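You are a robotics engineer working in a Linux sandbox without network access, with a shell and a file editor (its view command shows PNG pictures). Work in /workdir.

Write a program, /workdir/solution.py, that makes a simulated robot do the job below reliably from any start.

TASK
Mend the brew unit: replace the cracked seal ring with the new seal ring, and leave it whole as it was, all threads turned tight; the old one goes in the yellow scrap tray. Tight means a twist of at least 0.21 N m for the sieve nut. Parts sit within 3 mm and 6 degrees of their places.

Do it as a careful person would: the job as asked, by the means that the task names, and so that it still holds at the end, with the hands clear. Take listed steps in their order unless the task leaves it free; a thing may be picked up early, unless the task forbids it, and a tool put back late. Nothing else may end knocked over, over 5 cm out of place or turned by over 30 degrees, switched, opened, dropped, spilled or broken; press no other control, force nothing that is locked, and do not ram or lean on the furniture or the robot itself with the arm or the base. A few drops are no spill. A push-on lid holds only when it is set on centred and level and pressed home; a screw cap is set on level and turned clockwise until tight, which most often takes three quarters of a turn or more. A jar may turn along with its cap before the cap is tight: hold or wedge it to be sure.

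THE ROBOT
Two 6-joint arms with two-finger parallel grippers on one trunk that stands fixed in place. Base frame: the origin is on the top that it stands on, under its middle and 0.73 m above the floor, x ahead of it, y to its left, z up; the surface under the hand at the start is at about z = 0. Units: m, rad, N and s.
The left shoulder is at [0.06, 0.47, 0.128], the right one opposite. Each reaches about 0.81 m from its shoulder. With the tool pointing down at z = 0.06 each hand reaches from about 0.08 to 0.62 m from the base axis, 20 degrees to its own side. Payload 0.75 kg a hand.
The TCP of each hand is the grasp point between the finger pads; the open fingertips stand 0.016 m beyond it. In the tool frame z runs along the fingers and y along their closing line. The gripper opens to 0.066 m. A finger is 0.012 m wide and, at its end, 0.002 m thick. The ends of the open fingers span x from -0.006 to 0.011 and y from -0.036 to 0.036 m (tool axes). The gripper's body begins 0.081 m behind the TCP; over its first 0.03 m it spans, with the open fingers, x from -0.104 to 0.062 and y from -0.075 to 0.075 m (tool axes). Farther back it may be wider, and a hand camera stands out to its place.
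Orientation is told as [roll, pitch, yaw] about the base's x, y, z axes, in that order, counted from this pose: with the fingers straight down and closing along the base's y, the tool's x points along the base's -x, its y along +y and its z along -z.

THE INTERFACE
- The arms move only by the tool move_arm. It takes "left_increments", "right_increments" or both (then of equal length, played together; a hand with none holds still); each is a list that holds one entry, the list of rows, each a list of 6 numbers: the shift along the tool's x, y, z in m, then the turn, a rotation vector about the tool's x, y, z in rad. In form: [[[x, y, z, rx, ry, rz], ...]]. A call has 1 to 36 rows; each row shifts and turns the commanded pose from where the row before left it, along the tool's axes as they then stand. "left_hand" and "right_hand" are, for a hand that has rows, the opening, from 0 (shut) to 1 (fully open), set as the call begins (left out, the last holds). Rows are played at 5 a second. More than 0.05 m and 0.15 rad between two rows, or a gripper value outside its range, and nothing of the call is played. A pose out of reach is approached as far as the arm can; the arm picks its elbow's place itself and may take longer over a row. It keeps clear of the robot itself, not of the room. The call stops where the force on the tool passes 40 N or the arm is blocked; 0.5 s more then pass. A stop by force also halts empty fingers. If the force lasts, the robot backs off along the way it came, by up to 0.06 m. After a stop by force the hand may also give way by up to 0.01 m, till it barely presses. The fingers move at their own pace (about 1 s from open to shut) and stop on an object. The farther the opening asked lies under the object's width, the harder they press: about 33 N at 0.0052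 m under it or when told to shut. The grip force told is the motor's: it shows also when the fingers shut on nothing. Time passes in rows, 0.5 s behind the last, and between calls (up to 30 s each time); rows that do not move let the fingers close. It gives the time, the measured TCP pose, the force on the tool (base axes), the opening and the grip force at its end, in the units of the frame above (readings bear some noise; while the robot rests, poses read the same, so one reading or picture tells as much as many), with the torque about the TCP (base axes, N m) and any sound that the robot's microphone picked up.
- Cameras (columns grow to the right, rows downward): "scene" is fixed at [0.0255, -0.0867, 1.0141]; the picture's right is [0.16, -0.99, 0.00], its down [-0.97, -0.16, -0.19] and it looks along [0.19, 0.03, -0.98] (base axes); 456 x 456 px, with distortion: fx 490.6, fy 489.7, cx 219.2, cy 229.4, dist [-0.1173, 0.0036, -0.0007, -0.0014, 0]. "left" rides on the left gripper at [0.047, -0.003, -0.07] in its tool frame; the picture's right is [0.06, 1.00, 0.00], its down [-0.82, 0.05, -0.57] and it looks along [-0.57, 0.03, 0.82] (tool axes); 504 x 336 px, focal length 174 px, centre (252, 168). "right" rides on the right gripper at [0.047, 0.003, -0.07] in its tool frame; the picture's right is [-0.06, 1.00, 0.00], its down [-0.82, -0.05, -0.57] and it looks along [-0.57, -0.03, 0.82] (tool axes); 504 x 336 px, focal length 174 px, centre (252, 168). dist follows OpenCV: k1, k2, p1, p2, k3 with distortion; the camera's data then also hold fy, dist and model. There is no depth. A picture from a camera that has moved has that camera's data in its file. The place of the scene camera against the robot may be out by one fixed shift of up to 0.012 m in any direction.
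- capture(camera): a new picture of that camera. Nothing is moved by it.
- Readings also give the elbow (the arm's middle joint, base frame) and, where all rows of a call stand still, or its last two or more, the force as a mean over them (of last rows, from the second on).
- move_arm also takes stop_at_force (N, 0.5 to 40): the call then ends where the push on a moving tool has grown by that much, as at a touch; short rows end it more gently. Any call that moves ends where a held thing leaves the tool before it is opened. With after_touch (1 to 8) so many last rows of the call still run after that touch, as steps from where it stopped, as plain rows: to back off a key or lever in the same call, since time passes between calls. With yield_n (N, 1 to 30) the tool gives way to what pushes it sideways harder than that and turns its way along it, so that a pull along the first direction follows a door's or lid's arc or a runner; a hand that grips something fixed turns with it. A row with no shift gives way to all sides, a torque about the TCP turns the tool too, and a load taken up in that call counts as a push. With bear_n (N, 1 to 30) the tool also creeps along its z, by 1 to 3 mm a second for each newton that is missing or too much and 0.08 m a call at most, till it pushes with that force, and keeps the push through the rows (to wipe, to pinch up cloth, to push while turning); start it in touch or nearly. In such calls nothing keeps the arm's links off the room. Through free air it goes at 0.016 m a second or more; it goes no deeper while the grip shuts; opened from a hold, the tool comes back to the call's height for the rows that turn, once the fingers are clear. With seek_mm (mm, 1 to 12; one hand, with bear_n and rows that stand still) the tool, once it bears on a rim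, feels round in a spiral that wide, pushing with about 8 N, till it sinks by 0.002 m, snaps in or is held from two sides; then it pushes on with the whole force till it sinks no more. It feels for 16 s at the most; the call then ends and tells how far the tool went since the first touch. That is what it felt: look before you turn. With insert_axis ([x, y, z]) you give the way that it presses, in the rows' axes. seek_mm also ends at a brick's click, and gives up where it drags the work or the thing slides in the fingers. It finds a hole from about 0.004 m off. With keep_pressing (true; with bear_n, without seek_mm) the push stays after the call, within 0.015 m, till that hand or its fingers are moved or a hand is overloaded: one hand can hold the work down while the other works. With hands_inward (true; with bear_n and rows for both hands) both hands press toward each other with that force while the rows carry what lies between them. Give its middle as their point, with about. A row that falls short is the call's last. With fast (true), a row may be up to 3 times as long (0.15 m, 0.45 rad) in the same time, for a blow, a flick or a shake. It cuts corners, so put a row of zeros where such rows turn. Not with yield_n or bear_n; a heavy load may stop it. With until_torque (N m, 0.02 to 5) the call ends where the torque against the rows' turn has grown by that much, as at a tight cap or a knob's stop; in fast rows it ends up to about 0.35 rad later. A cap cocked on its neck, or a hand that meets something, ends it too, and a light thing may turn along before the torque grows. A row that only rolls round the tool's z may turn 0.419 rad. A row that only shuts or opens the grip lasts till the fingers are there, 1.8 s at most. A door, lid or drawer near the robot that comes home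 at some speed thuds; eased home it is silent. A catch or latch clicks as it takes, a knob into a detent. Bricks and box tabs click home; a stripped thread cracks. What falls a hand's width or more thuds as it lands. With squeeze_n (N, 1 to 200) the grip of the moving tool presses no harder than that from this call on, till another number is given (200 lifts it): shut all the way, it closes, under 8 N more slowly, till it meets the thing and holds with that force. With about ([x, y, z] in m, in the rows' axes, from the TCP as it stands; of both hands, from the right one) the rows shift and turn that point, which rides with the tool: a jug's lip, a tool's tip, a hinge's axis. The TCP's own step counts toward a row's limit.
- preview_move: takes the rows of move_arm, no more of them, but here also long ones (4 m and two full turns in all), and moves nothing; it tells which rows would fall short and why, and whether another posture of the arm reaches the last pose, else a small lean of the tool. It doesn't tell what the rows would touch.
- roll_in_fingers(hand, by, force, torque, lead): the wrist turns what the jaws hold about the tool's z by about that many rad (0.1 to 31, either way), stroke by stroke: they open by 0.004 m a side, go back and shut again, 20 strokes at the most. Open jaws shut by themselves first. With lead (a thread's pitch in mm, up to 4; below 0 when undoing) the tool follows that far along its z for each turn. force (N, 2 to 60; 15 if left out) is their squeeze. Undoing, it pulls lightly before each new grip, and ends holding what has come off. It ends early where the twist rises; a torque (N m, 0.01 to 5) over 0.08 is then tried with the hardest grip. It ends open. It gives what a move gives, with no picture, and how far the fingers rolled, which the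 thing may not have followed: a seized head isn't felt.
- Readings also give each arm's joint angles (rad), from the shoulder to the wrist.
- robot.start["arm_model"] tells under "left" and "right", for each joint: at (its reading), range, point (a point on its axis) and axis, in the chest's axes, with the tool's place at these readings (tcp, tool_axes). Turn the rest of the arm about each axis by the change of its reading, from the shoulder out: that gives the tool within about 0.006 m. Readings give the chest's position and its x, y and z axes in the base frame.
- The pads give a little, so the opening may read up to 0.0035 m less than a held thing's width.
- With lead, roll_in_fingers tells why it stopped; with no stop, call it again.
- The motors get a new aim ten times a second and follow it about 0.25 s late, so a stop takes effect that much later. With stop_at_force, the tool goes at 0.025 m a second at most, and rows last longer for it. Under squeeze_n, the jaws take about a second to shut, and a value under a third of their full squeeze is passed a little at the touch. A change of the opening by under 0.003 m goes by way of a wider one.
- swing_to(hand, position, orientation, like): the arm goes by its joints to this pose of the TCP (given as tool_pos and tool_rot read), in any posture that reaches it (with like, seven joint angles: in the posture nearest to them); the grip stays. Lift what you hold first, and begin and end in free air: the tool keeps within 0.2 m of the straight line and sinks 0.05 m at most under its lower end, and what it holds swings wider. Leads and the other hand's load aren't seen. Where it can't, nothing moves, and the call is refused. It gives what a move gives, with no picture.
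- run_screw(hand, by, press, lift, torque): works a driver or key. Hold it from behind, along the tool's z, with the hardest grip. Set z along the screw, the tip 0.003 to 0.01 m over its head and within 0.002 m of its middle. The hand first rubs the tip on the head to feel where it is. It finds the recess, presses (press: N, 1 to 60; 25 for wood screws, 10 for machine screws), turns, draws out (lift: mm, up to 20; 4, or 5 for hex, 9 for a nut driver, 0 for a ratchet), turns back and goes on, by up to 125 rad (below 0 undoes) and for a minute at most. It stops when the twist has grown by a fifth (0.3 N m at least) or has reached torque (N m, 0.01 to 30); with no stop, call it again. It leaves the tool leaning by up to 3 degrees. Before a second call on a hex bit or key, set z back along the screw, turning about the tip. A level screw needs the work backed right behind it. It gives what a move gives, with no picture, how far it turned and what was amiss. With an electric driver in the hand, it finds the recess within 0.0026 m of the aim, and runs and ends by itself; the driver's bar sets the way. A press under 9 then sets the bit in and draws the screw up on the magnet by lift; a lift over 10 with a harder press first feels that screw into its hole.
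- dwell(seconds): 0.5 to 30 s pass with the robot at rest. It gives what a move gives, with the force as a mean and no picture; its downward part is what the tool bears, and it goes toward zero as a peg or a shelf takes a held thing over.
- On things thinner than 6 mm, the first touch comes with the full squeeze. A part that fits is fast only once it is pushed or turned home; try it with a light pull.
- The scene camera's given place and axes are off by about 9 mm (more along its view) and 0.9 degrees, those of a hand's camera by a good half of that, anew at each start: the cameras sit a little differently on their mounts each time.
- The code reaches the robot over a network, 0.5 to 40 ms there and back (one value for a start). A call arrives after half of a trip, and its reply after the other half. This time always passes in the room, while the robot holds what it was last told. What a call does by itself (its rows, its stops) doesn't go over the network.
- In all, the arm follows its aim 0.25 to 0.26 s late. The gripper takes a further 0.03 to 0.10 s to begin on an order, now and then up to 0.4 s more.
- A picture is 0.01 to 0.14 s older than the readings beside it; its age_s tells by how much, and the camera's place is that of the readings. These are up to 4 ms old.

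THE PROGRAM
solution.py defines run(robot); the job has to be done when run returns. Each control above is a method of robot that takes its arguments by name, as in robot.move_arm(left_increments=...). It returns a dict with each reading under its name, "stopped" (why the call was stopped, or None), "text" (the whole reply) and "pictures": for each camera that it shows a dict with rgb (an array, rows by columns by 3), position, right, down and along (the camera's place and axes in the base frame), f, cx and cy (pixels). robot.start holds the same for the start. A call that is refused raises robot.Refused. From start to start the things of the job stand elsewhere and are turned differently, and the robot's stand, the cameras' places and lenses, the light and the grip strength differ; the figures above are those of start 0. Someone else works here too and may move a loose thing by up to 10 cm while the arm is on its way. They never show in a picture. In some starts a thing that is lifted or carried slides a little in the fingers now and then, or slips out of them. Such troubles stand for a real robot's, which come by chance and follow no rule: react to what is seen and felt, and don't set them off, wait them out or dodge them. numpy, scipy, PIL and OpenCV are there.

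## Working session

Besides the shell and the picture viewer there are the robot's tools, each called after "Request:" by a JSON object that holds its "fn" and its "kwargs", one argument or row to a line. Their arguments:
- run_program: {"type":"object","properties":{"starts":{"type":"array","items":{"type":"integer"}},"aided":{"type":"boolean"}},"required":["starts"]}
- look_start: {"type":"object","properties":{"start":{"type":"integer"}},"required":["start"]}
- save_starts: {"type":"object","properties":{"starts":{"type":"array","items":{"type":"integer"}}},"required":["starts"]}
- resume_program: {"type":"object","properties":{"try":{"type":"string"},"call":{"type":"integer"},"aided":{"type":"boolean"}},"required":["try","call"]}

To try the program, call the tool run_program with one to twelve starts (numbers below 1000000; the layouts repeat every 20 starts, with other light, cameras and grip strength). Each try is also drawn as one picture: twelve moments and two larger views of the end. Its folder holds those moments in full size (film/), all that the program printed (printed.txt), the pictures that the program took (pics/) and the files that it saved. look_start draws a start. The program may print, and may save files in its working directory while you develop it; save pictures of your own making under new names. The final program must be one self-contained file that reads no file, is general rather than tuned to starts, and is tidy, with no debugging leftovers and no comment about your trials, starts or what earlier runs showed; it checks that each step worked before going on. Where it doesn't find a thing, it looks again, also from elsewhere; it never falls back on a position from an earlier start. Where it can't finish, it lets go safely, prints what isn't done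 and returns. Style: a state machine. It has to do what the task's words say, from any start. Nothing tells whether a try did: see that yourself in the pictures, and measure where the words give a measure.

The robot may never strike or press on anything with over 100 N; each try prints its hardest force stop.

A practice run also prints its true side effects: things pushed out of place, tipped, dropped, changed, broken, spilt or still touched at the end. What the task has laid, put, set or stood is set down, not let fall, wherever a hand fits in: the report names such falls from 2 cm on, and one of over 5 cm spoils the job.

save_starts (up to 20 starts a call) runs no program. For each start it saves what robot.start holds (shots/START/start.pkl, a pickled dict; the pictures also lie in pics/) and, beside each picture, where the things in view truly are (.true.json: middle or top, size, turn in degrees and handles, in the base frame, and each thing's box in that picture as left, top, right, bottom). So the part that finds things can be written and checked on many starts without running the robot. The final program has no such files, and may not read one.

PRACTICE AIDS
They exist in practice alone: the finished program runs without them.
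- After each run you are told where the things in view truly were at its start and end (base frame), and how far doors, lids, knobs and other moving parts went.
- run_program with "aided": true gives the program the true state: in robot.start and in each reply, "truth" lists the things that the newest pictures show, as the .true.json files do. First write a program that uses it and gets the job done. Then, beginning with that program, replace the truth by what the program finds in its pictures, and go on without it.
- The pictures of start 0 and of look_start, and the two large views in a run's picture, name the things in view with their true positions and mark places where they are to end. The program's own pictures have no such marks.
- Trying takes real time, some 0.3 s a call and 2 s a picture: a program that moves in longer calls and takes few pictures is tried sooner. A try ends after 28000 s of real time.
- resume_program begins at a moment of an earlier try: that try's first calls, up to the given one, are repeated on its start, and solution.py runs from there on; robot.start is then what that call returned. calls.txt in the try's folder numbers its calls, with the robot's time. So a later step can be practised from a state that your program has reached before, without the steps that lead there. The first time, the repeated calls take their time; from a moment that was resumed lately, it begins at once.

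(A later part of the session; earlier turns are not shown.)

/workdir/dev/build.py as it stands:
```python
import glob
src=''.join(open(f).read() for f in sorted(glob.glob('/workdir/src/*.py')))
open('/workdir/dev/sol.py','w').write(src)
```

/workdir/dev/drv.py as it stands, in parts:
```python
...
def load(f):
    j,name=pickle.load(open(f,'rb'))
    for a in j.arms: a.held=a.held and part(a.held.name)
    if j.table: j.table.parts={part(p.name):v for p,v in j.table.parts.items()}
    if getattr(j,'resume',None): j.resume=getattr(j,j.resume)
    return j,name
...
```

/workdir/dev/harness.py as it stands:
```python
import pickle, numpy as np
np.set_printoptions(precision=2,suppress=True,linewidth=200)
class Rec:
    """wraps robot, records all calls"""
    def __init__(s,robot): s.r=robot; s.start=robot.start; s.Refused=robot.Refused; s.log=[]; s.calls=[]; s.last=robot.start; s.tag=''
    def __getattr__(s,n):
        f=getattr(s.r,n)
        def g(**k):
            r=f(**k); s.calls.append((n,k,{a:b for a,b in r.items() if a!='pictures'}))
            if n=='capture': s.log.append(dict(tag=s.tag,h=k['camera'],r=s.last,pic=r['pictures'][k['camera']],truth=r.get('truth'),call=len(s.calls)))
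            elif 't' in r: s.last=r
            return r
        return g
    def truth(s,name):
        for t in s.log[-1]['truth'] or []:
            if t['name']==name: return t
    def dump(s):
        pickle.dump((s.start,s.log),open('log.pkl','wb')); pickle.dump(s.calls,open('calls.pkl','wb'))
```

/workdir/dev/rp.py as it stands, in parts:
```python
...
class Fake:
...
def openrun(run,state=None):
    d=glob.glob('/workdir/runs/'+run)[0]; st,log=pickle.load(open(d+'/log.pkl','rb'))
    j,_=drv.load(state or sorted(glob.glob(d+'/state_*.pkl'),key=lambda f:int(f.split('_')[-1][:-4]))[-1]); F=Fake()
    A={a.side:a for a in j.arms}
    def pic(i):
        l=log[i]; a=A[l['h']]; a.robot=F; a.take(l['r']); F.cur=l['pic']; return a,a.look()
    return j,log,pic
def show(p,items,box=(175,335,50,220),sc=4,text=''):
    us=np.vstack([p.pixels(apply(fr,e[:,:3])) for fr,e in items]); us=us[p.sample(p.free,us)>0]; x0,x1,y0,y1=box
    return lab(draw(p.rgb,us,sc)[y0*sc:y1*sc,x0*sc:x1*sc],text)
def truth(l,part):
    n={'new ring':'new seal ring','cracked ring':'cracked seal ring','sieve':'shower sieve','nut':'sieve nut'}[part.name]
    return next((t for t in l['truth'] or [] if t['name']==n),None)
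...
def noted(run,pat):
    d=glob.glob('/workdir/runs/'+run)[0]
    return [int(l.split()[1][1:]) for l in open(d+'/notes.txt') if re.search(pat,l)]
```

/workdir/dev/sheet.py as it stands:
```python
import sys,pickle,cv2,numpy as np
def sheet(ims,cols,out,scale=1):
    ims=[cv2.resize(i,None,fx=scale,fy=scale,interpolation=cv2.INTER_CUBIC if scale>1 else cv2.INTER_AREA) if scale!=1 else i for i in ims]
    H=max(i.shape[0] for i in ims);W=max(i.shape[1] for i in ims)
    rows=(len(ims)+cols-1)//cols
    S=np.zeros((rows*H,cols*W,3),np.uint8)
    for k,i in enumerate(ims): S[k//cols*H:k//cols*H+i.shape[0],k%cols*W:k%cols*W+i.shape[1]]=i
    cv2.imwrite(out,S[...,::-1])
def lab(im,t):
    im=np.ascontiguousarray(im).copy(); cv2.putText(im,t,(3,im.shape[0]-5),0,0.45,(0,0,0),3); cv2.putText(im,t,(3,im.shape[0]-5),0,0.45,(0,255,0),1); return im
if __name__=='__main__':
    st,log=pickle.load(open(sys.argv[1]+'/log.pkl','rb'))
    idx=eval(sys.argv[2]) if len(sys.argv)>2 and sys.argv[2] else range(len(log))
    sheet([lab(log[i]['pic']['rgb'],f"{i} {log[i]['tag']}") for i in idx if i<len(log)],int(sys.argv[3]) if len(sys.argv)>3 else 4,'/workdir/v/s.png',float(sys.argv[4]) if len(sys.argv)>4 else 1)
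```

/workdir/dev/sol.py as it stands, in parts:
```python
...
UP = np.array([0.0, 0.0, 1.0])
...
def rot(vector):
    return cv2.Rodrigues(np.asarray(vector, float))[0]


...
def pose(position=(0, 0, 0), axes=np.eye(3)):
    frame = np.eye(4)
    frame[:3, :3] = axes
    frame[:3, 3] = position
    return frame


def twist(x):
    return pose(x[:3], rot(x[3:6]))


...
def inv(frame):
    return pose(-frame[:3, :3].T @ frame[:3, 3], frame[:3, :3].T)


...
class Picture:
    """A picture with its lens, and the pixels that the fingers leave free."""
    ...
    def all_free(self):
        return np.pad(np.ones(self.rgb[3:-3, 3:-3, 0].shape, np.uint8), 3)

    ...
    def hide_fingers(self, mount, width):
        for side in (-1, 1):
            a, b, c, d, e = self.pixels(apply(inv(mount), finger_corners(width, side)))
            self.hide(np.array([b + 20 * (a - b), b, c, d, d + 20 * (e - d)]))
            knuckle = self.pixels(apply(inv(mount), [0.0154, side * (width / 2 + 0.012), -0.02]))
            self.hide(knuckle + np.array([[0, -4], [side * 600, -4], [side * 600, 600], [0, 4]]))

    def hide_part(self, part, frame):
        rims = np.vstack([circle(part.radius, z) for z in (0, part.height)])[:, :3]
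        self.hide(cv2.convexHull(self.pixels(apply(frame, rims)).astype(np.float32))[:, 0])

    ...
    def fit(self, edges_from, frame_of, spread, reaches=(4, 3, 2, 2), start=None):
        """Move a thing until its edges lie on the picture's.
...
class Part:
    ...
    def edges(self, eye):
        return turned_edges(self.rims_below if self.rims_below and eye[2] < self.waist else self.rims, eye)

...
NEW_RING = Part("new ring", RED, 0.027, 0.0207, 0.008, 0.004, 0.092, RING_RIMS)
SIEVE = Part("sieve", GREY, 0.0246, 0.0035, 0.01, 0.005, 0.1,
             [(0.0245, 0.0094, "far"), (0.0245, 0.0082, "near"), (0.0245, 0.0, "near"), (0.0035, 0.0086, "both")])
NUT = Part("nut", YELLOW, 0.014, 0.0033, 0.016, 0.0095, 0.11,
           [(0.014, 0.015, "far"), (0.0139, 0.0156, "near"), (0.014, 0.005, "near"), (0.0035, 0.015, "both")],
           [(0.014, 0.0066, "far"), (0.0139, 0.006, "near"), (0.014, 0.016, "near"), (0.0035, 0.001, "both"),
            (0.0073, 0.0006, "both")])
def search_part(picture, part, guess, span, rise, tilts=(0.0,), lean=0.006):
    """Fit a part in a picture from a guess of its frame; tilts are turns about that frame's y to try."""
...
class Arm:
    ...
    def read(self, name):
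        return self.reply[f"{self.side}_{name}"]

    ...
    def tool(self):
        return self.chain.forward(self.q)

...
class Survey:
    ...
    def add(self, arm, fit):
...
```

```bash
cd /workdir; cat dev/drv.py; grep -h "held sieve" runs/03[4-9]*/notes.txt | sed 's/  */ /g' | cut -c1-150 | head -170
```

```text
import sol,pickle,numpy as np,traceback,time
from harness import Rec
np.set_printoptions(precision=1,suppress=True,linewidth=200)
N={'new seal ring':'new','shower sieve':'sieve','sieve nut':'nut','cracked seal ring':'old','scrap tray':'tray'}
import copyreg
def part(name): return {p.name:p for p in (sol.OLD_RING,sol.NEW_RING,sol.SIEVE,sol.NUT)}[name]
copyreg.pickle(sol.Part,lambda p:(part,(p.name,)))
def load(f):
    j,name=pickle.load(open(f,'rb'))
    for a in j.arms: a.held=a.held and part(a.held.name)
    if j.table: j.table.parts={part(p.name):v for p,v in j.table.parts.items()}
    if getattr(j,'resume',None): j.resume=getattr(j,j.resume)
    return j,name
def run(robot,resume=None,fn=None):
    R=Rec(robot); out=open('notes.txt','w'); last={}; J=[None]
    def note(*w):
        ch=[]
        for l in R.log[note.n:]:
            for t in l['truth'] or []:
                if t['name'] in N:
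                    v=(*[round(x*1000) for x in t['centre']],t['tilt'])
                    if last.get(t['name'])!=v: ch=[c for c in ch if not c.startswith(N[t['name']])]+[f"{N[t['name']]}{v}"]
                    last[t['name']]=v
        note.n=len(R.log)
        print(f"c{len(R.calls)} p{len(R.log)-1} t{R.last['t']:.0f}",*[round(float(x),2) if isinstance(x,float) else x for x in w],'|' if ch else '',*ch,file=out,flush=True)
        if w[0]=='STATE':
            R.tag=w[1]; j=J[0]
            for a in j.arms: a.robot=None
            keep=j.pictures,j.resume; j.pictures=[]; j.resume=j.resume and j.resume.__name__
            pickle.dump((j,w[1]),open(f'state_{len(R.calls)}.pkl','wb')); j.pictures,j.resume=keep
            for a in j.arms: a.robot=R
    note.n=0; sol.note=note
    try:
        if resume:
            j,name=load(resume); J[0]=j
            for a in j.arms: a.robot=R
            if fn: fn(j,R,note)
            else: j.work(getattr(j,name),(sol.Trouble,R.Refused))
        else:
            J[0]=j=sol.Job(R); j.work(j.find_unit,(sol.Trouble,R.Refused))
        note('END')
    except Exception as e:
        note('EXC',traceback.format_exc()[-700:]); print('EXC',repr(e))
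    finally: R.dump()
c86 p14 t177 held sieve [ 0.5 -0.1 0.4] 64 0.74 [ 0.5 -0.1 0.4 0.2 3.2] 62 | sieve(244, 298, 47, 1)
c166 p30 t312 held sieve [ 0.2 -0. -0.7] 67 0.79 [ 0.2 -0. -0.7 2.5 3.3] 75 | sieve(307, 142, 135, 1)
c172 p31 t319 held sieve [-0. 0. 0.] 69 0.81 [-0. 0. 0. 2.7 0.4] 69 | sieve(309, 141, 126, 0)
c174 p32 t322 held sieve [-0.1 0. 0.1] 70 0.82 [-0.1 0. 0.2 2. 5.6] 67 | sieve(310, 141, 117, 0)
c176 p33 t324 held sieve [-0.1 -0.1 0.1] 62 0.73 [-0.1 -0.1 0.2 1.6 3.4] 62 | sieve(310, 140, 105, 0)
c88 p14 t168 held sieve [ 0.6 0. -0.4] 67 0.79 [ 0.5 0. -0.3 0.6 9.6] 67 | sieve(105, 263, 47, 1)
c157 p29 t298 held sieve [-0.4 0. 0.4] 61 0.72 [-0.4 0. 0.3 2.4 -4.1] 61 | sieve(205, 92, 130, 1)
c163 p30 t304 held sieve [ 0. 0. -0.1] 70 0.82 [ 0. 0. -0.1 1.8 -3.6] 70 | sieve(209, 90, 126, 0)
c169 p31 t311 held sieve [ 0. 0. -0.] 69 0.81 [ 0.1 0. -0. 0.8 -3.1] 69 | sieve(209, 89, 126, 0)
c176 p32 t321 held sieve [-0.1 0. 0. ] 66 0.78 [-0.1 0. 0.1 3. 9. ] 64 | sieve(210, 90, 116, 0)
c178 p33 t323 held sieve [ 0. -0.1 0. ] 65 0.76 [ 0.1 -0.1 -0. -1.4 -3. ] 64 | sieve(210, 90, 105, 0)
c86 p13 t166 held sieve [ 0.1 -0.1 0.5] 58 0.67 [-0.2 -0. -0.1 -2.1 75.7] 71 | sieve(186, 263, 50, 1)
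c222 p51 t432 held sieve [-0.5 -0.1 0.6] 75 0.85 [-0.5 -0.1 0.7 0.5 4.2] 75 | sieve(256, 143, 134, 1)
c226 p52 t436 held sieve [-0. 0. 0.] 76 0.86 [-0. 0. 0.1 0.3 3.7] 77 | sieve(260, 140, 126, 0)
c228 p53 t439 held sieve [ 0. -0. 0.] 65 0.74 [-0.1 -0.1 0.2 -1.4 8.8] 65 | sieve(259, 140, 116, 0)
c230 p54 t441 held sieve [-0.1 -0. 0.1] 66 0.75 [-0.1 0. 0.2 0.1 3.5] 64 | sieve(260, 140, 105, 0)
c88 p14 t167 held sieve [0.3 0.1 0.5] 66 0.76 [ 0.2 0.1 0.6 0.3 12.1] 64 | sieve(172, 235, 49, 0)
c160 p29 t285 held sieve [0.4 0.1 1.1] 54 0.61 [-0.2 0. 1. 1.1 89.1] 65 | sieve(308, 141, 135, 1)
c166 p30 t292 held sieve [-0. -0. -0.] 51 0.58 [-0.7 -0.1 -0.1 2.2 91.7] 63 | sieve(310, 140, 126, 0)
c168 p31 t294 held sieve [-0. 0. 0.1] 53 0.6 [-0.5 -0.1 -0.1 1.8 85.1] 65 
c170 p32 t296 held sieve [ 1.8 -1. -3.5] 57 0.66 [-0.5 -0.1 -0.2 1.2 84.2] 72 | sieve(309, 141, 116, 0)
c172 p33 t298 held sieve [-1.4 1.2 1.3] 51 0.59 [-2.4 0.9 3.3 0.4 87.7] 67 | sieve(309, 141, 108, 1)
c90 p14 t183 held sieve [ 0.2 -0. 0.4] 59 0.67 [-0.1 -0.1 -0.3 -1.3 48. ] 62 | sieve(200, 290, 48, 0)
c108 p17 t194 held sieve [ 0.7 -0.1 0.2] 66 0.78 [ 0.6 -0.1 0.3 0.8 10.2] 64 | sieve(101, 257, 48, 1)
c201 p37 t337 held sieve [ 1.9 1.8 -3.5] 54 0.65 [-0.3 -0. 1.3 2.6 93.3] 66 | sieve(206, 90, 133, 1)
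c204 p38 t340 held sieve [ 0. 0. -0.1] 52 0.63 [-2.2 -1.8 4.8 2.2 93.2] 68 | sieve(207, 88, 131, 5)
c206 p39 t342 held sieve [-0. -0. 0.] 53 0.64 [-2.2 -1.8 4.8 1.9 88.7] 67 | sieve(209, 87, 127, 5)
c209 p40 t346 held sieve [-0. 0. 0.1] 52 0.63 [-2.2 -1.8 4.8 2.6 84.2] 66 | sieve(209, 87, 127, 4)
c212 p41 t349 held sieve [-5.6 -2.1 -4.9] 45 0.58 [ -5.2 -2.1 -5. -0.5 -204.6] 48 | sieve(210, 90, 117, 16)
c215 p42 t359 held sieve [7. 0.8 0.3] 54 0.65 [ 6.3 0.7 1.3 -3.2 302.4] 53 | sieve(103, 211, 53, 15)
c233 p45 t388 held sieve [ 0.7 -0. 0.2] 71 0.84 [ 0.7 -0. 0.3 2.2 1. ] 71 | sieve(207, 91, 133, 1)
c239 p46 t394 held sieve [-0. 0. -0.2] 69 0.81 [-0.1 0. -0.1 1.6 8.2] 68 | sieve(210, 88, 127, 1)
c241 p47 t396 held sieve [-0. -0. 0.] 68 0.8 [-0.1 -0. -0.2 0.8 76.1] 67 | sieve(210, 90, 127, 0)
c243 p48 t398 held sieve [-0.1 0. 0.1] 58 0.68 [-0. -0. -0.2 1.7 76.6] 61 | sieve(209, 91, 114, 0)
c245 p49 t401 held sieve [ 0. -0. -0.3] 58 0.68 [ 0. -0.1 -0.4 3.4 73.9] 61 | sieve(209, 90, 105, 0)
c84 p14 t160 held sieve [ 0.5 -0. 0.4] 64 0.76 [ 0.5 -0. 0.4 1.3 6.1] 64 | sieve(176, 280, 47, 1)
c166 p31 t293 held sieve [-0.5 -0.1 0.9] 54 0.68 [ -0.5 -0. 1.6 0.7 158.2] 64 | sieve(306, 141, 133, 1)
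c169 p32 t296 held sieve [-0. 0.1 0. ] 61 0.7 [ 0. 0. 0. -0.1 -80.2] 62 | sieve(309, 140, 126, 5)
c171 p33 t299 held sieve [-0. 0. 0.1] 64 0.74 [ 0. -0. 0. -0.7 -1.5] 64 | sieve(310, 141, 115, 5)
c173 p34 t301 held sieve [-0. -0.1 -0.1] 55 0.63 [ -0.1 -0.1 0. 0.5 -58.8] 63 | sieve(310, 139, 107, 4)
c84 p14 t164 held sieve [ 0.6 -0.1 -0.2] 71 0.84 [ 0.6 -0.1 -0.1 -1.4 3.4] 71 | sieve(252, 297, 47, 0)
c156 p30 t290 held sieve [ 0.2 0. -0.3] 57 0.67 [ 0.2 -0.1 -0.3 1.4 85.7] 61 | sieve(306, 139, 133, 1)
c158 p31 t291 held sieve [-0.1 0. 0.1] 59 0.69 [-0.1 0. 0.2 1.3 10.3] 67 | sieve(310, 140, 126, 1)
c160 p32 t294 held sieve [-0. -0. 0.] 61 0.72 [ 0.1 -0.2 -1. -0.3 37.7] 63 | sieve(310, 139, 116, 1)
c162 p33 t296 held sieve [-0. -0. 0.2] 55 0.65 [ 2.9 1.9 -4.8 0.5 -68. ] 62 | sieve(310, 141, 106, 0)
c95 p14 t174 held sieve [0.4 0. 0.1] 72 0.83 [0.4 0. 0.1 0.7 3.6] 72 | sieve(125, 207, 47, 0)
c213 p36 t360 held sieve [ 0.2 -0.6 -0.4] 50 0.68 [ 0. -0.6 -0.6 -2.7 -49.7] 54 | sieve(124, 207, 49, 11)
c227 p39 t380 held sieve [ 0. -0. -0.] 72 0.83 [ 0.1 -0. -0.2 1.7 -3.6] 69 | sieve(206, 42, 133, 0)
c232 p40 t385 held sieve [-0. -0. -0.] 69 0.79 [-0.1 -0. 0.1 1.7 11.1] 74 | sieve(209, 40, 126, 0)
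c234 p41 t388 held sieve [-0.1 -0.1 0.1] 74 0.84 [-0.1 0. 0.3 1.3 7.8] 71 | sieve(210, 40, 116, 0)
c236 p42 t390 held sieve [-0. 0. 0.2] 65 0.75 [-0.1 0.1 0.3 0. 9.1] 64 | sieve(210, 40, 105, 0)
c94 p14 t176 held sieve [0. 0.1 0.8] 63 0.72 [ 0.1 0.1 0.8 -1.8 0.4] 65 | sieve(249, 298, 46, 0)
c171 p30 t309 held sieve [0.2 0.1 0.1] 54 0.62 [ -0.2 -0. 0.3 -0.2 120.1] 68 | sieve(308, 140, 135, 1)
c175 p31 t313 held sieve [0. 0. 0.2] 58 0.67 [-0.2 -0. 0.3 0.4 87.1] 69 | sieve(310, 140, 126, 0)
c177 p32 t315 held sieve [-0.1 -0. 0.1] 67 0.77 [-0.3 -0.2 0.3 2.6 82.6] 71 | sieve(310, 140, 116, 0)
c179 p33 t318 held sieve [-0.1 -0.1 0.1] 62 0.71 [ -0.3 -0.1 -0.4 -0.6 109. ] 68 | sieve(310, 140, 105, 0)
c83 p14 t163 held sieve [ 0.2 -0. 0.8] 65 0.76 [ 0.4 0. 0.5 -0.9 -23.9] 66 | sieve(227, 303, 48, 1)
c163 p31 t303 held sieve [-0.7 0.2 -0.4] 56 0.66 [ -0.6 0.1 -0.6 0.9 -30.9] 58 | sieve(256, 140, 135, 1)
c165 p32 t305 held sieve [-0. -0. 0.1] 57 0.67 [ 0.2 -0.1 -0.5 -0.3 83.2] 61 | sieve(259, 140, 126, 0)
c167 p33 t307 held sieve [-0.2 -0.2 0.4] 53 0.62 [ -0.2 -0.1 0.6 1. 113.3] 59 | sieve(259, 140, 115, 0)
c169 p34 t310 held sieve [-0.1 0.1 0. ] 59 0.69 [ 0. 0.1 -0.3 0.4 -15.5] 62 | sieve(260, 139, 105, 0)
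c80 p14 t157 held sieve [ 0.7 -0.1 0.8] 77 0.87 [ 0.8 -0.1 0.6 -0.3 -11.4] 76 | sieve(222, 310, 49, 0)
c152 p30 t286 held sieve [ 0.9 0.1 -0.6] 57 0.65 [ 0.3 -0. -0.1 -2.4 63. ] 64 | sieve(259, 140, 133, 1)
c158 p31 t293 held sieve [-0.1 -0.1 -0.5] 60 0.68 [-0.6 -0.1 0.4 -1.4 55.9] 64 | sieve(259, 140, 128, 0)
c161 p32 t296 held sieve [-0.1 0. 0.4] 53 0.6 [-0.5 -0. 0.9 -2.1 44.2] 63 | sieve(260, 140, 127, 1)
c163 p33 t298 held sieve [-0.1 -0. 0.2] 68 0.77 [-0.5 -0. 0.6 -2.1 37.9] 71 | sieve(260, 141, 118, 1)
c165 p34 t301 held sieve [ 0.1 -0.1 -0.4] 64 0.73 [-0.1 -0.1 -0.2 -2.6 15.3] 66 | sieve(260, 141, 106, 2)
c84 p13 t161 held sieve [ 0.9 -0. -1.2] 58 0.64 [ 0.6 0.1 -1.2 2.5 68. ] 68 | sieve(178, 268, 45, 1)
c176 p32 t312 held sieve [-1.1 0.1 -0. ] 66 0.73 [-1.2 -0. 0.4 0.9 81. ] 66 | sieve(255, 141, 134, 1)
c182 p33 t319 held sieve [-0.1 0.1 0.1] 69 0.77 [-0.2 -0. 0.5 0. 82.8] 68 | sieve(259, 141, 126, 0)
c188 p34 t325 held sieve [-0. -0. 0.] 68 0.76 [-0.2 -0.1 0.4 0.6 80.8] 70 | sieve(260, 141, 126, 0)
c190 p35 t328 held sieve [-0.1 0.1 0.3] 69 0.77 [-0.1 0.1 0.3 2.4 0.7] 69 | sieve(260, 141, 116, 1)
c192 p36 t330 held sieve [-0.1 -0. 0. ] 70 0.78 [-0.1 -0. 0.2 -0.7 5.6] 72 | sieve(260, 140, 105, 0)
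c97 p14 t177 held sieve [ 0.3 0.1 -0.8] 66 0.81 [ 0.3 0.1 -0.8 -0.2 5.9] 66 | sieve(181, 234, 48, 1)
c184 p32 t314 held sieve [-0.7 0. 1.8] 56 0.71 [-0.6 0. 2.1 0.4 38.3] 64 | sieve(303, 144, 133, 1)
c190 p33 t321 held sieve [0.2 0. 0.1] 67 0.85 [ 0.2 -0. 0.3 0. 34.6] 64 | sieve(309, 140, 126, 2)
c192 p34 t324 held sieve [-0. -0. 0.1] 60 0.75 [-0.1 -0. 0.3 -1. 27. ] 63 | sieve(310, 141, 114, 2)
c194 p35 t326 held sieve [ 0.5 0.1 -0.3] 53 0.65 [ 0.4 0. 0. 0.3 30.5] 55 | sieve(310, 141, 106, 1)
c86 p14 t165 held sieve [ 0.2 -0.1 0.4] 63 0.75 [ 0.2 -0.1 0.3 1.6 -3.6] 65 | sieve(187, 221, 48, 0)
c195 p35 t349 held sieve [0.5 0. 0. ] 60 0.71 [ 0.6 -0. -0.4 2.4 -28.4] 60 | sieve(208, 41, 132, 1)
c200 p36 t354 held sieve [-0.1 -0.1 0.2] 64 0.77 [-0.1 0. 0.1 -0.6 -5.2] 62 | sieve(210, 40, 126, 0)
c202 p37 t357 held sieve [-0.1 0.1 0. ] 61 0.72 [-0. 0.1 -0.1 -0.6 -4.3] 62 | sieve(210, 40, 116, 0)
c204 p38 t360 held sieve [-0. 0.1 -0.1] 63 0.74 [ 0.1 0.1 -0.3 -1.8 -13.1] 68 | sieve(210, 39, 105, 0)
c180 p31 t333 held sieve [0.3 0. 1.2] 70 0.8 [ 0.2 0. 1.3 -0.6 7. ] 68 | sieve(209, 141, 136, 0)
c185 p32 t339 held sieve [ 0. 0. -0.1] 65 0.74 [ 0. 0. -0.1 -0.4 -1.2] 65 | sieve(210, 140, 126, 0)
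c187 p33 t341 held sieve [-0. -0. 0.1] 73 0.83 [-0.2 0. 0.3 -0. 8.6] 73 | sieve(209, 140, 116, 0)
c189 p34 t344 held sieve [ 0. 0. -0.2] 65 0.74 [-0.2 -0.1 -0.1 1.3 80.9] 73 | sieve(210, 140, 107, 0)
c93 p16 t172 held sieve [1. 0.1 1.6] 68 0.78 [ 0.7 0. 1.7 -2.5 50.8] 71 | sieve(163, 263, 50, 0)
c203 p37 t343 held sieve [ 0.3 -0. -0.4] 59 0.68 [-0.1 -0.1 -0.3 -0.6 50.4] 59 | sieve(257, 91, 132, 1)
c209 p38 t350 held sieve [ 0. -0. -0.4] 57 0.65 [-0.4 -0.1 0.1 -1.2 49. ] 62 | sieve(259, 90, 125, 0)
c211 p39 t352 held sieve [-0.1 0. 0.3] 60 0.68 [-0.2 0. 0.7 -0.6 18.8] 64 | sieve(260, 91, 117, 1)
c213 p40 t355 held sieve [ 0.1 -0. -0.5] 66 0.74 [-0.2 -0. 0. -1.7 29.4] 63 | sieve(260, 90, 106, 1)
c182 p31 t324 held sieve [-0.1 -0. 0.2] 55 0.64 [-0.2 -0.1 0.5 1.2 81.3] 64 | sieve(206, 142, 132, 1)
c188 p32 t330 held sieve [ 1.3 -0.6 -2.8] 56 0.64 [-0.1 -0.1 0.4 1. 80. ] 63 | sieve(210, 140, 126, 1)
c194 p33 t337 held sieve [-1.4 0.5 3. ] 57 0.66 [-1.4 0.5 2.9 0.7 73.8] 62 | sieve(207, 141, 129, 1)
c201 p34 t346 held sieve [ 0. -0. 0.2] 53 0.6 [-0. -0. 0.3 0.1 75.3] 63 | sieve(210, 140, 116, 1)
c203 p35 t349 held sieve [ 3. 2.1 -5.4] 59 0.68 [-0.1 -0. 0. 0. 76.5] 60 | sieve(210, 140, 106, 1)
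c207 p36 t361 held sieve [ 0.5 0. -0.1] 57 0.66 [-2.9 -2.2 5.7 3.8 4.5] 62 | sieve(134, 248, 47, 1)
c225 p39 t389 held sieve [ 2.6 -0.7 -2.2] 52 0.6 [ 1.3 -0. -1.8 1.1 137.7] 54 | sieve(208, 141, 135, 1)
c231 p40 t396 held sieve [-0.3 0.2 0.4] 54 0.61 [-1.3 0.5 2.7 -0.2 87.4] 62 | sieve(208, 141, 130, 1)
c237 p41 t403 held sieve [-0.7 0.4 1.5] 51 0.58 [ -1.1 0.3 1.5 1.8 113.1] 59 | sieve(209, 140, 130, 1)
c240 p42 t407 held sieve [-0.2 -0.1 0.8] 57 0.65 [ -0.3 -0.1 0. 2. 103.3] 65 | sieve(209, 140, 116, 1)
c242 p43 t409 held sieve [-0. 0.1 -0.4] 54 0.61 [ -0.2 -0. -0.3 1.7 105. ] 60 | sieve(209, 140, 107, 1)
c78 p13 t154 held sieve [0.2 0.1 0.2] 60 0.71 [0.2 0.1 0.3 0.6 6.5] 61 | sieve(197, 268, 49, 0)
c161 p27 t285 held sieve [ 0.5 0.3 -0.1] 64 0.76 [ 0.9 0.1 -0.7 1.1 66.9] 56 | sieve(306, 142, 131, 1)
c167 p28 t292 held sieve [ 0.1 -0.1 -0.2] 61 0.72 [ 0.2 -0.2 -0.6 2.6 71. ] 64 | sieve(310, 140, 126, 0)
c173 p29 t298 held sieve [ 0.1 -0. -0.1] 54 0.64 [ 0.2 -0.1 -0.3 0.7 67.9] 60 | sieve(309, 140, 126, 0)
c175 p30 t301 held sieve [ 0.1 -0.2 -1.1] 59 0.69 [ -0.2 -0.1 -0.5 -0.3 105.3] 62 | sieve(310, 140, 117, 0)
c177 p31 t304 held sieve [-0.3 0.2 1.4] 55 0.64 [-0.2 0. 0.5 -0.5 95.6] 66 | sieve(309, 141, 107, 0)
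c90 p14 t168 held sieve [0.1 0.1 0.8] 66 0.77 [ 0.1 0.1 0.7 -0.9 -7.8] 67 | sieve(186, 188, 48, 1)
c84 p14 t164 held sieve [ 0.9 -0.1 0.4] 72 0.8 [ 0.9 -0.1 0.3 -0.3 -2.9] 73 | sieve(66, 238, 48, 0)
c243 p45 t431 held sieve [ 0.4 -0.1 -0. ] 69 0.77 [ 0.4 -0.1 0.1 0.7 8.6] 73 | sieve(153, 91, 131, 1)
c249 p46 t438 held sieve [-0.1 0.1 0.2] 72 0.8 [-0. 0. 0. -0. 5.7] 70 | sieve(159, 90, 126, 0)
c252 p47 t440 held sieve [ 0.2 -0.1 -0.2] 70 0.78 [ 0.1 -0.1 -0.1 0.2 4.9] 70 | sieve(160, 90, 126, 1)
c271 p50 t466 held sieve [ 0.6 -0.1 0.9] 62 0.7 [ 0.5 -0.1 1.1 1.4 15.5] 62 | sieve(157, 90, 137, 0)
c274 p51 t469 held sieve [ 0.1 0. -0.1] 68 0.76 [ 0.1 0. -0.1 0.7 3.6] 68 | sieve(159, 90, 126, 0)
c276 p52 t471 held sieve [-0.1 0. 0.1] 77 0.87 [-0.1 0. 0.2 0.2 5. ] 75 | sieve(160, 90, 117, 0)
c278 p53 t474 held sieve [-0.1 -0. 0.2] 67 0.75 [-0.2 -0. 0.4 -0.7 10. ] 69 | sieve(160, 91, 106, 1)
c226 p37 t400 held sieve [ 0.2 -0.1 -1.2] 68 0.76 [-0.1 -0.1 -0.6 -0.4 31.1] 67 | sieve(255, 141, 132, 1)
c232 p38 t407 held sieve [-0. 0. 0.] 72 0.8 [-0.2 0.1 0.4 -0. 17.7] 72 | sieve(260, 141, 126, 0)
c234 p39 t410 held sieve [-0.2 -0. 0.3] 70 0.79 [-0.4 -0. 0.7 -0.6 21.1] 71 | sieve(259, 140, 116, 0)
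c236 p40 t412 held sieve [-0. 0.1 0.2] 68 0.76 [-0.1 0.1 0.3 -0.7 8.4] 70 | sieve(260, 141, 106, 1)
c89 p14 t167 held sieve [0.3 0.1 0.8] 67 0.76 [ 0.3 0.1 0.7 -0.3 -3.2] 66 | sieve(176, 237, 48, 0)
```

```bash
cd /workdir/dev; python3 build.py; cat > t9.py <<'E'
from rp import *
import sys
# dataset of in-hand pictures with the sieve's true frame in camera axes (via the unit)
D=[]
for d in sorted(glob.glob('/workdir/runs/03[459]_start*')):
    run=d.split('/')[-1]
    try: j,log,pic=openrun(run)
    except Exception as e: print(run,e); continue
    for part in (SIEVE,NUT,NEW_RING):
      for i in noted(run,'align '+part.name):
        a,p=pic(i); t=truth(log[i],part)
        if t is None: continue
        D.append(dict(run=run,i=i,part=part.name,pic=log[i]['pic'],cam=p.camera,mount=a.mount,width=a.read('width'),t=t,unit=j.survey.unit,truth=log[i]['truth']))
pickle.dump(D,open('/tmp/held.pkl','wb')); print(len(D)); print(D[0]['truth'])
E
python3 t9.py
```

```text
251
[{'name': 'new seal ring', 'centre': [0.31, 0.141, 0.096], 'size': [0.054, 0.054, 0.008], 'yaw': -87.0, 'tilt': 0, 'foot_top_z': [0.092, 0.1]}, {'name': 'shower sieve', 'centre': [0.307, 0.142, 0.135], 'size': [0.049, 0.047, 0.01], 'yaw': -80.0, 'tilt': 1, 'foot_top_z': [0.129, 0.14]}, {'name': 'sieve nut', 'centre': [0.213, 0.253, 0.008], 'size': [0.028, 0.027, 0.016], 'yaw': 164.0, 'tilt': 0, 'foot_top_z': [0.0, 0.016]}, {'name': 'cracked seal ring', 'centre': [0.401, -0.113, 0.008], 'size': [0.054, 0.054, 0.008], 'yaw': -102.0, 'tilt': 0, 'foot_top_z': [0.004, 0.012]}, {'name': 'yellow scrap tray', 'top': [0.406, -0.112, 0.004], 'size': [0.124, 0.094], 'yaw': -101.0}, {'name': 'scrap tray', 'centre': [0.406, -0.112, 0.013], 'size': [0.13, 0.1, 0.025], 'yaw': -101.0, 'tilt': 0, 'foot_top_z': [0.0, 0.025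]}, {'name': 'leaflet', 'centre': [0.614, 0.04, 0.133], 'size': [0.42, 0.193, 0.265], 'yaw': -82.0, 'tilt': 0, 'foot_top_z': [0.0, 0.265]}]
```

```bash
cd /workdir/dev; cat sheet.py; cat > t10.py <<'E'
from rp import *
D=[d for d in pickle.load(open('/tmp/held.pkl','rb')) if d['part']=='sieve']
def prep(d):
    p=Picture(d['pic']); p.camera=d['cam']; p.hide_fingers(d['mount'],d['width'])
    g=inv(p.camera)@d['unit']; 
    t=d['t']; fr0=inv(p.camera)@pose(np.array(t['centre'])-UP*0.005); 
    free=p.free.copy(); p.hide_part(SIEVE,fr0)
    f=p.fit(unit_edges,lambda x:g@twist(x),[0.002]*3+[0.004]*3); p.free=p.all_free()
    p.camera=d['unit']@inv(f.frame)
    return p,inv(p.camera)@pose(np.array(t['centre'])-UP*0.005,rot(UP*np.arctan2(-(p.camera@inv(d['mount']))[0,1],(p.camera@inv(d['mount']))[1,1])))
if __name__=='__main__':
    ims=[];seen=set()
    for d in D:
        if d['run'] in seen or d['t']['tilt']>1: continue
        p,fr=prep(d); f=search_part(p,SIEVE,fr,0.002,0.001); s=search_part(p,SIEVE,fr,0.002,0.001,np.linspace(-0.45,0.45,7))
        print(d['run'],d['i'],f.x[:3]*1000,f.hits,s.x[:5]*1000,s.hits,d['t']['yaw'])
        if s.x[4]>0.06 or d['run']=='034_start2':
            seen.add(d['run'])
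            ims.append(show(p,[(f.frame,SIEVE.edges(inv(f.frame)[:3,3]))],box=(190,320,90,200),sc=5,text=f"{d['run']} {d['i']} {f.hits}"))
    sheet(ims[:6],'/tmp/s.png',3)
E
python3 t10.py | tail -60
```

```text
import sys,pickle,cv2,numpy as np
def sheet(ims,cols,out,scale=1):
    ims=[cv2.resize(i,None,fx=scale,fy=scale,interpolation=cv2.INTER_CUBIC if scale>1 else cv2.INTER_AREA) if scale!=1 else i for i in ims]
    H=max(i.shape[0] for i in ims);W=max(i.shape[1] for i in ims)
    rows=(len(ims)+cols-1)//cols
    S=np.zeros((rows*H,cols*W,3),np.uint8)
    for k,i in enumerate(ims): S[k//cols*H:k//cols*H+i.shape[0],k%cols*W:k%cols*W+i.shape[1]]=i
    cv2.imwrite(out,S[...,::-1])
def lab(im,t):
    im=np.ascontiguousarray(im).copy(); cv2.putText(im,t,(3,im.shape[0]-5),0,0.45,(0,0,0),3); cv2.putText(im,t,(3,im.shape[0]-5),0,0.45,(0,255,0),1); return im
if __name__=='__main__':
    st,log=pickle.load(open(sys.argv[1]+'/log.pkl','rb'))
    idx=eval(sys.argv[2]) if len(sys.argv)>2 and sys.argv[2] else range(len(log))
    sheet([lab(log[i]['pic']['rgb'],f"{i} {log[i]['tag']}") for i in idx if i<len(log)],int(sys.argv[3]) if len(sys.argv)>3 else 4,'/workdir/v/s.png',float(sys.argv[4]) if len(sys.argv)>4 else 1)
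034_start2 30 [ 0.9  0.5 -0.8] 31 [ 0.6  0.5 -0.5  1.9 57. ] 39 -80.0
034_start6 29 [-2.5 -1.7  1.2] 30 [ -1.8  -1.6   0.    0.2 -49.4] 33 -89.0
034_start6 30 [-0.9  0.1  0. ] 32 [  0.6  -1.8  -1.   -2.7 314.6] 40 -88.0
034_start7 51 [1.1 1.7 0.7] 40 [  2.6   1.3  -1.4  -2.2 234.3] 45 -90.0
034_start8 29 [ 2.6  1.  -0.8] 40 [  2.9   1.1  -1.7  -0.1 -44.6] 47 -92.0
034_start8 30 [ 2.9  0.1 -0.6] 37 [  2.7   0.   -1.6   1.8 254.1] 46 -92.0
035_start10 37 [ 3.3 -2.1 -2.3] 38 [  3.2  -2.4  -2.2   2.7 233.2] 43 -90.0
035_start11 31 [-0.6  1.4  0.8] 29 [ -0.7  -0.5  -0.3  -1.3 466.9] 40 -90.0
035_start12 30 [-0.  -2.6 -0.4] 56 [-0.3 -2.7 -0.3  0.  47. ] 53 -90.0
035_start12 31 [-0.  -2.4 -0.1] 59 [-0.3 -2.4 -0.1  1.1 70.9] 62 -90.0
035_start13 39 [ 0.8 -1.6  2.2] 38 [ -1.    1.5  -0.4   0.1 472.1] 52 -162.0
035_start14 30 [ 2.3 -2.2 -0.3] 38 [  3.3  -2.1  -0.2   1.9 124. ] 67 -85.0
035_start15 31 [-1.9  1.3  0.3] 23 [ -1.1   1.6   0.1   1.  101.8] 31 -72.0
035_start16 30 [2.  1.5 1. ] 45 [  2.3   1.3   0.   -0.5 -46.1] 46 -90.0
035_start16 31 [ 3.2  0.8 -0.1] 52 [  3.4   0.9   0.5  -2.2 107.8] 62 -90.0
035_start17 32 [ 0.7 -1.9 -1.4] 20 [ -1.3  -2.1  -1.5  -1.4 241.9] 40 -82.0
035_start18 32 [-0.6  0.4 -0.5] 29 [ -1.7   0.6  -0.2   1.2 302.9] 44 -54.0
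035_start19 35 [ 0.8 -0.7 -0.1] 34 [  2.4  -0.1  -1.2  -0.2 129.3] 43 -107.0
035_start9 31 [-1.3  0.8 -0.4] 37 [  2.7   2.1  -1.7  -0.9 419.6] 41 4.0
039_start20 37 [-0.1  2.5 -2.3] 42 [ -0.7   3.3  -1.2  -3.  138.5] 58 -89.0
039_start21 31 [ 1.5  2.2 -0.1] 57 [ 1.4  2.1 -0.1  1.6 86.1] 65 -42.0
039_start22 27 [ 0.5 -1.3  0.2] 28 [  1.7   1.9   0.4  -0.1 326.9] 33 -105.0
039_start25 45 [ 2.1 -2.2 -0.1] 27 [  1.5  -2.1  -1.1  -4.8 292.1] 36 -91.0
039_start27 37 [ 2.3  2.1 -0.3] 28 [  2.7   1.8  -1.9   0.  101.2] 35 -85.0Traceback (most recent call last):
  File "/workdir/dev/t10.py", line 20, in <module>
    sheet(ims[:6],'/tmp/s.png',3)
    ~~~~~^^^^^^^^^^^^^^^^^^^^^^^^
  File "/workdir/dev/sheet.py", line 5, in sheet
    rows=(len(ims)+cols-1)//cols
          ~~~~~~~~^~~~~
TypeError: unsupported operand type(s) for +: 'int' and 'str'
```

```bash
cd /workdir/dev; cat > t10.py <<'E'
from rp import *
D=[d for d in pickle.load(open('/tmp/held.pkl','rb')) if d['part']=='sieve']
def prep(d,part=SIEVE):
    p=Picture(d['pic']); p.camera=d['cam']; p.hide_fingers(d['mount'],d['width'])
    g=inv(p.camera)@d['unit']; u=d['unit'][:3,3]; true=np.r_[np.round((u[0]-0.01)/0.05)*0.05+0.01,np.round((u[1]+0.01)/0.05)*0.05-0.01,0]
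    c=np.array(d['t']['centre'])-true+u-UP*part.height/2
    fr0=inv(p.camera)@pose(c); 
    free=p.free.copy(); p.hide_part(part,fr0)
    f=p.fit(unit_edges,lambda x:g@twist(x),[0.002]*3+[0.004]*3); p.free=p.all_free()
    p.camera=d['unit']@inv(f.frame); tool=p.camera@inv(d['mount'])
    return p,inv(p.camera)@pose(c,rot(UP*np.arctan2(-tool[0,1],tool[1,1])))
if __name__=='__main__':
    ims=[];seen=set()
    for d in D:
        if d['run'] in seen or d['t']['tilt']>1: continue
        p,fr=prep(d); f=search_part(p,SIEVE,fr,0.002,0.001); s=search_part(p,SIEVE,fr,0.002,0.001,np.linspace(-0.45,0.45,7))
        print(d['run'],d['i'],f.x[:3]*1000,f.hits,s.x[:5]*1000,s.hits,d['t']['yaw'])
        if s.x[4]>0.06 or d['run']=='034_start2':
            seen.add(d['run'])
            ims.append(show(p,[(f.frame,SIEVE.edges(inv(f.frame)[:3,3]))],box=(190,320,90,200),sc=5,text=f"{d['run']} {d['i']} {f.hits}"))
    sheet(ims[:6],3,'/tmp/s.png')
E
python3 t10.py | tail -60
```

```text
034_start2 30 [0.4 0.1 0.1] 67 [ 0.4  0.1  0.1  3.3 -5.1] 69 -80.0
034_start6 29 [0.5 0.3 0.4] 64 [ 0.4  0.3  0.5  4.5 12. ] 61 -89.0
034_start6 30 [ 0.1 -0.   0.3] 71 [ 0.1 -0.   0.3  1.3  0.6] 71 -88.0
034_start6 31 [ 0.6  0.3 -0. ] 70 [0.5 0.2 0.  0.3 2.3] 69 -89.0
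034_start6 32 [0.4 0.7 0.2] 65 [ 0.3  0.7  0.3  2.3 10.9] 62 -89.0
034_start6 33 [0.2 0.4 0.2] 62 [ 0.2  0.4  0.2 -2.  -7.1] 63 -88.0
034_start7 51 [-0.2 -0.2 -0.5] 68 [-0.3 -0.2 -0.4  2.1 15.6] 71 -90.0
034_start7 52 [-0.1  0.  -0.1] 75 [-0.2  0.1  0.  -0.5  6.2] 76 -91.0
034_start7 53 [ 0.6  0.1 -0.7] 63 [ 0.5  0.1 -0.5 -1.3 12.8] 66 -90.0
034_start7 54 [ 0.  -0.3  0.3] 63 [ 0.  -0.3  0.4 -0.5  3.7] 62 -91.0
034_start8 29 [ 0.4 -0.2 -2.1] 48 [ -0.2   0.2  -0.4   1.1 109.9] 59 -92.0
035_start10 37 [ 0.3  0.3 -0.4] 66 [ 0.3  0.3 -0.3  7.1 11.3] 65 -90.0
035_start10 45 [ 0.4  0.5 -0.3] 68 [ 0.4  0.5 -0.3  4.1  5.1] 69 88.0
035_start10 46 [ 0.2  0.6 -0.7] 69 [ 0.1  0.6 -0.5 -1.2 11.1] 66 83.0
035_start10 47 [-0.   0.3 -0.5] 68 [-0.   0.3 -0.5  1.2  5.3] 68 83.0
035_start10 48 [ 0.5 -0.1 -0.1] 57 [  0.5  -0.1  -0.7   1.5 101.6] 58 83.0
035_start11 31 [ 0.6 -0.  -0.6] 61 [ 0.5 -0.  -0.5  3.8 15.8] 63 -90.0
035_start12 30 [-0.2 -0.  -0.4] 56 [  1.3  -0.2   0.    1.5 290.3] 56 -90.0
035_start13 39 [ 0.6 -0.5 -0.1] 68 [ 0.6 -0.5 -0.1  2.5 -3.9] 68 -162.0
035_start13 40 [ 0.5 -0.1 -0.5] 69 [ 0.5 -0.1 -0.5  1.7  4.4] 68 -161.0
035_start13 41 [ 0.2 -0.1 -0.3] 71 [ 0.2 -0.1 -0.2  1.   6.6] 71 -161.0
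035_start13 42 [-0.1  0.4  0.2] 65 [-0.2  0.4  0.4  0.2 11.3] 65 -161.0
035_start14 30 [ 0.1  0.5 -0.4] 54 [-0.   0.4 -0.2  3.  91.7] 67 -85.0
035_start15 31 [ 0.5 -0.4 -0.5] 46 [ 0.7 -0.4 -0.1 -0.4 79.5] 58 -72.0
035_start16 30 [ 0.6 -0.1  0.1] 57 [-0.1 -0.2  0.7 -1.  66.5] 64 -90.0
035_start17 32 [ 0.5 -0.7  0.1] 64 [ 0.3 -0.7  0.3  1.6 14.6] 62 -82.0
035_start17 33 [ 0.9 -0.2  0.3] 68 [ 0.4 -0.3  0.6 -1.9 55. ] 63 -81.0
035_start17 34 [ 0.1 -0.8  0.2] 67 [-0.4 -0.9  0.5 -0.1 61.1] 61 -81.0
035_start18 32 [ 0.2 -0.4 -0.7] 65 [ 0.2 -0.4 -0.5  2.1 16.6] 63 -54.0
035_start18 35 [ 0.8 -0.8 -0.6] 54 [ 0.7 -0.9 -0.2  0.1 34.7] 55 -54.0
035_start19 35 [0.5 0.1 0.2] 55 [  0.6   0.1  -0.    4.8 -19.7] 61 -107.0
035_start19 36 [0.3 0.2 0.1] 63 [ 0.3  0.2  0.1 -1.4 -5.3] 63 -107.0
035_start19 37 [ 0.7 -0.7  0.3] 60 [ 0.8 -0.7  0.2 -0.7 -6.4] 61 -107.0
035_start19 38 [-0.   0.  -0.1] 63 [ 0.   0.  -0.2 -2.1 -9.2] 67 -107.0
035_start9 31 [0.7 0.  0.2] 70 [ 0.7  0.   0.3 -0.1 11. ] 69 4.0
035_start9 32 [ 0.3 -0.1 -0.3] 64 [ 0.3 -0.1 -0.3 -0.2 -1.9] 63 4.0
035_start9 33 [ 0.6  0.  -0.5] 71 [ 0.5  0.  -0.3 -0.5  8.9] 68 4.0
035_start9 34 [ 0.5  0.2 -0.6] 65 [ 0.3  0.2 -0.7 -0.9 51.9] 64 4.0
039_start20 37 [ 0.8 -0.2 -0.4] 52 [ 0.2 -0.2  0.1  1.1 56. ] 59 -89.0
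039_start20 38 [ 0.9 -0.2  0.1] 55 [ 0.6 -0.2  0.4 -1.8 45.2] 64 -89.0
039_start20 39 [-0.3 -0.3 -0.3] 59 [-0.5 -0.4 -0.2 -1.7 36.7] 65 -89.0
039_start20 40 [ 0.6 -0.7 -0.4] 59 [ 0.4 -0.7 -0.2 -2.3 27.6] 62 -89.0
039_start21 31 [ 0.6 -0.3 -0.1] 55 [ 0.6 -0.4 -0.2  1.6 86.1] 66 -42.0
039_start22 27 [ 0.4 -0.2 -0.8] 54 [ 0.3 -0.1 -0.8  3.4  2.8] 55 -105.0
039_start22 28 [ 0.7 -0.5 -1.3] 55 [ 0.7 -0.5 -1.8  1.2 99. ] 63 -104.0
039_start25 45 [ 0.2 -0.1 -0.8] 68 [ 0.1 -0.1 -0.5  3.2 20.6] 64 -91.0
039_start25 46 [ 0.5 -0.5 -0.2] 70 [ 0.4 -0.5 -0.  -0.5 11.7] 71 -91.0
039_start25 47 [-0.   0.2 -0.1] 69 [-0.   0.2 -0.1  0.3  1.3] 70 -91.0
039_start25 50 [ 0.2 -0.7  0.6] 61 [ 0.1 -0.7  0.8  1.6 16.6] 63 -93.0
039_start25 51 [ 0.8 -0.2 -0.5] 70 [ 0.8 -0.2 -0.4  0.4  9.3] 66 -93.0
039_start25 52 [ 0.4 -0.2 -0.4] 76 [ 0.3 -0.2 -0.2  1.1  8.8] 75 -93.0
039_start25 53 [-0.1 -0.2 -0.2] 68 [-0.2 -0.2  0.  -1.7 10.9] 68 -93.0
039_start27 37 [ 0.3 -0.1 -0. ] 66 [ 0.  -0.1  0.7  2.7 38.2] 66 -85.0
039_start27 38 [-0.1 -0.7  0.1] 72 [-0.3 -0.6  0.4  0.1 18.4] 72 -85.0
039_start27 39 [ 0.4 -0.1  0. ] 71 [ 0.2 -0.   0.5 -0.5 25.1] 71 -85.0
039_start27 40 [ 0.1 -0.4 -0.6] 66 [ 0.1 -0.4 -0.5 -1.3 10.7] 69 -84.0
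```

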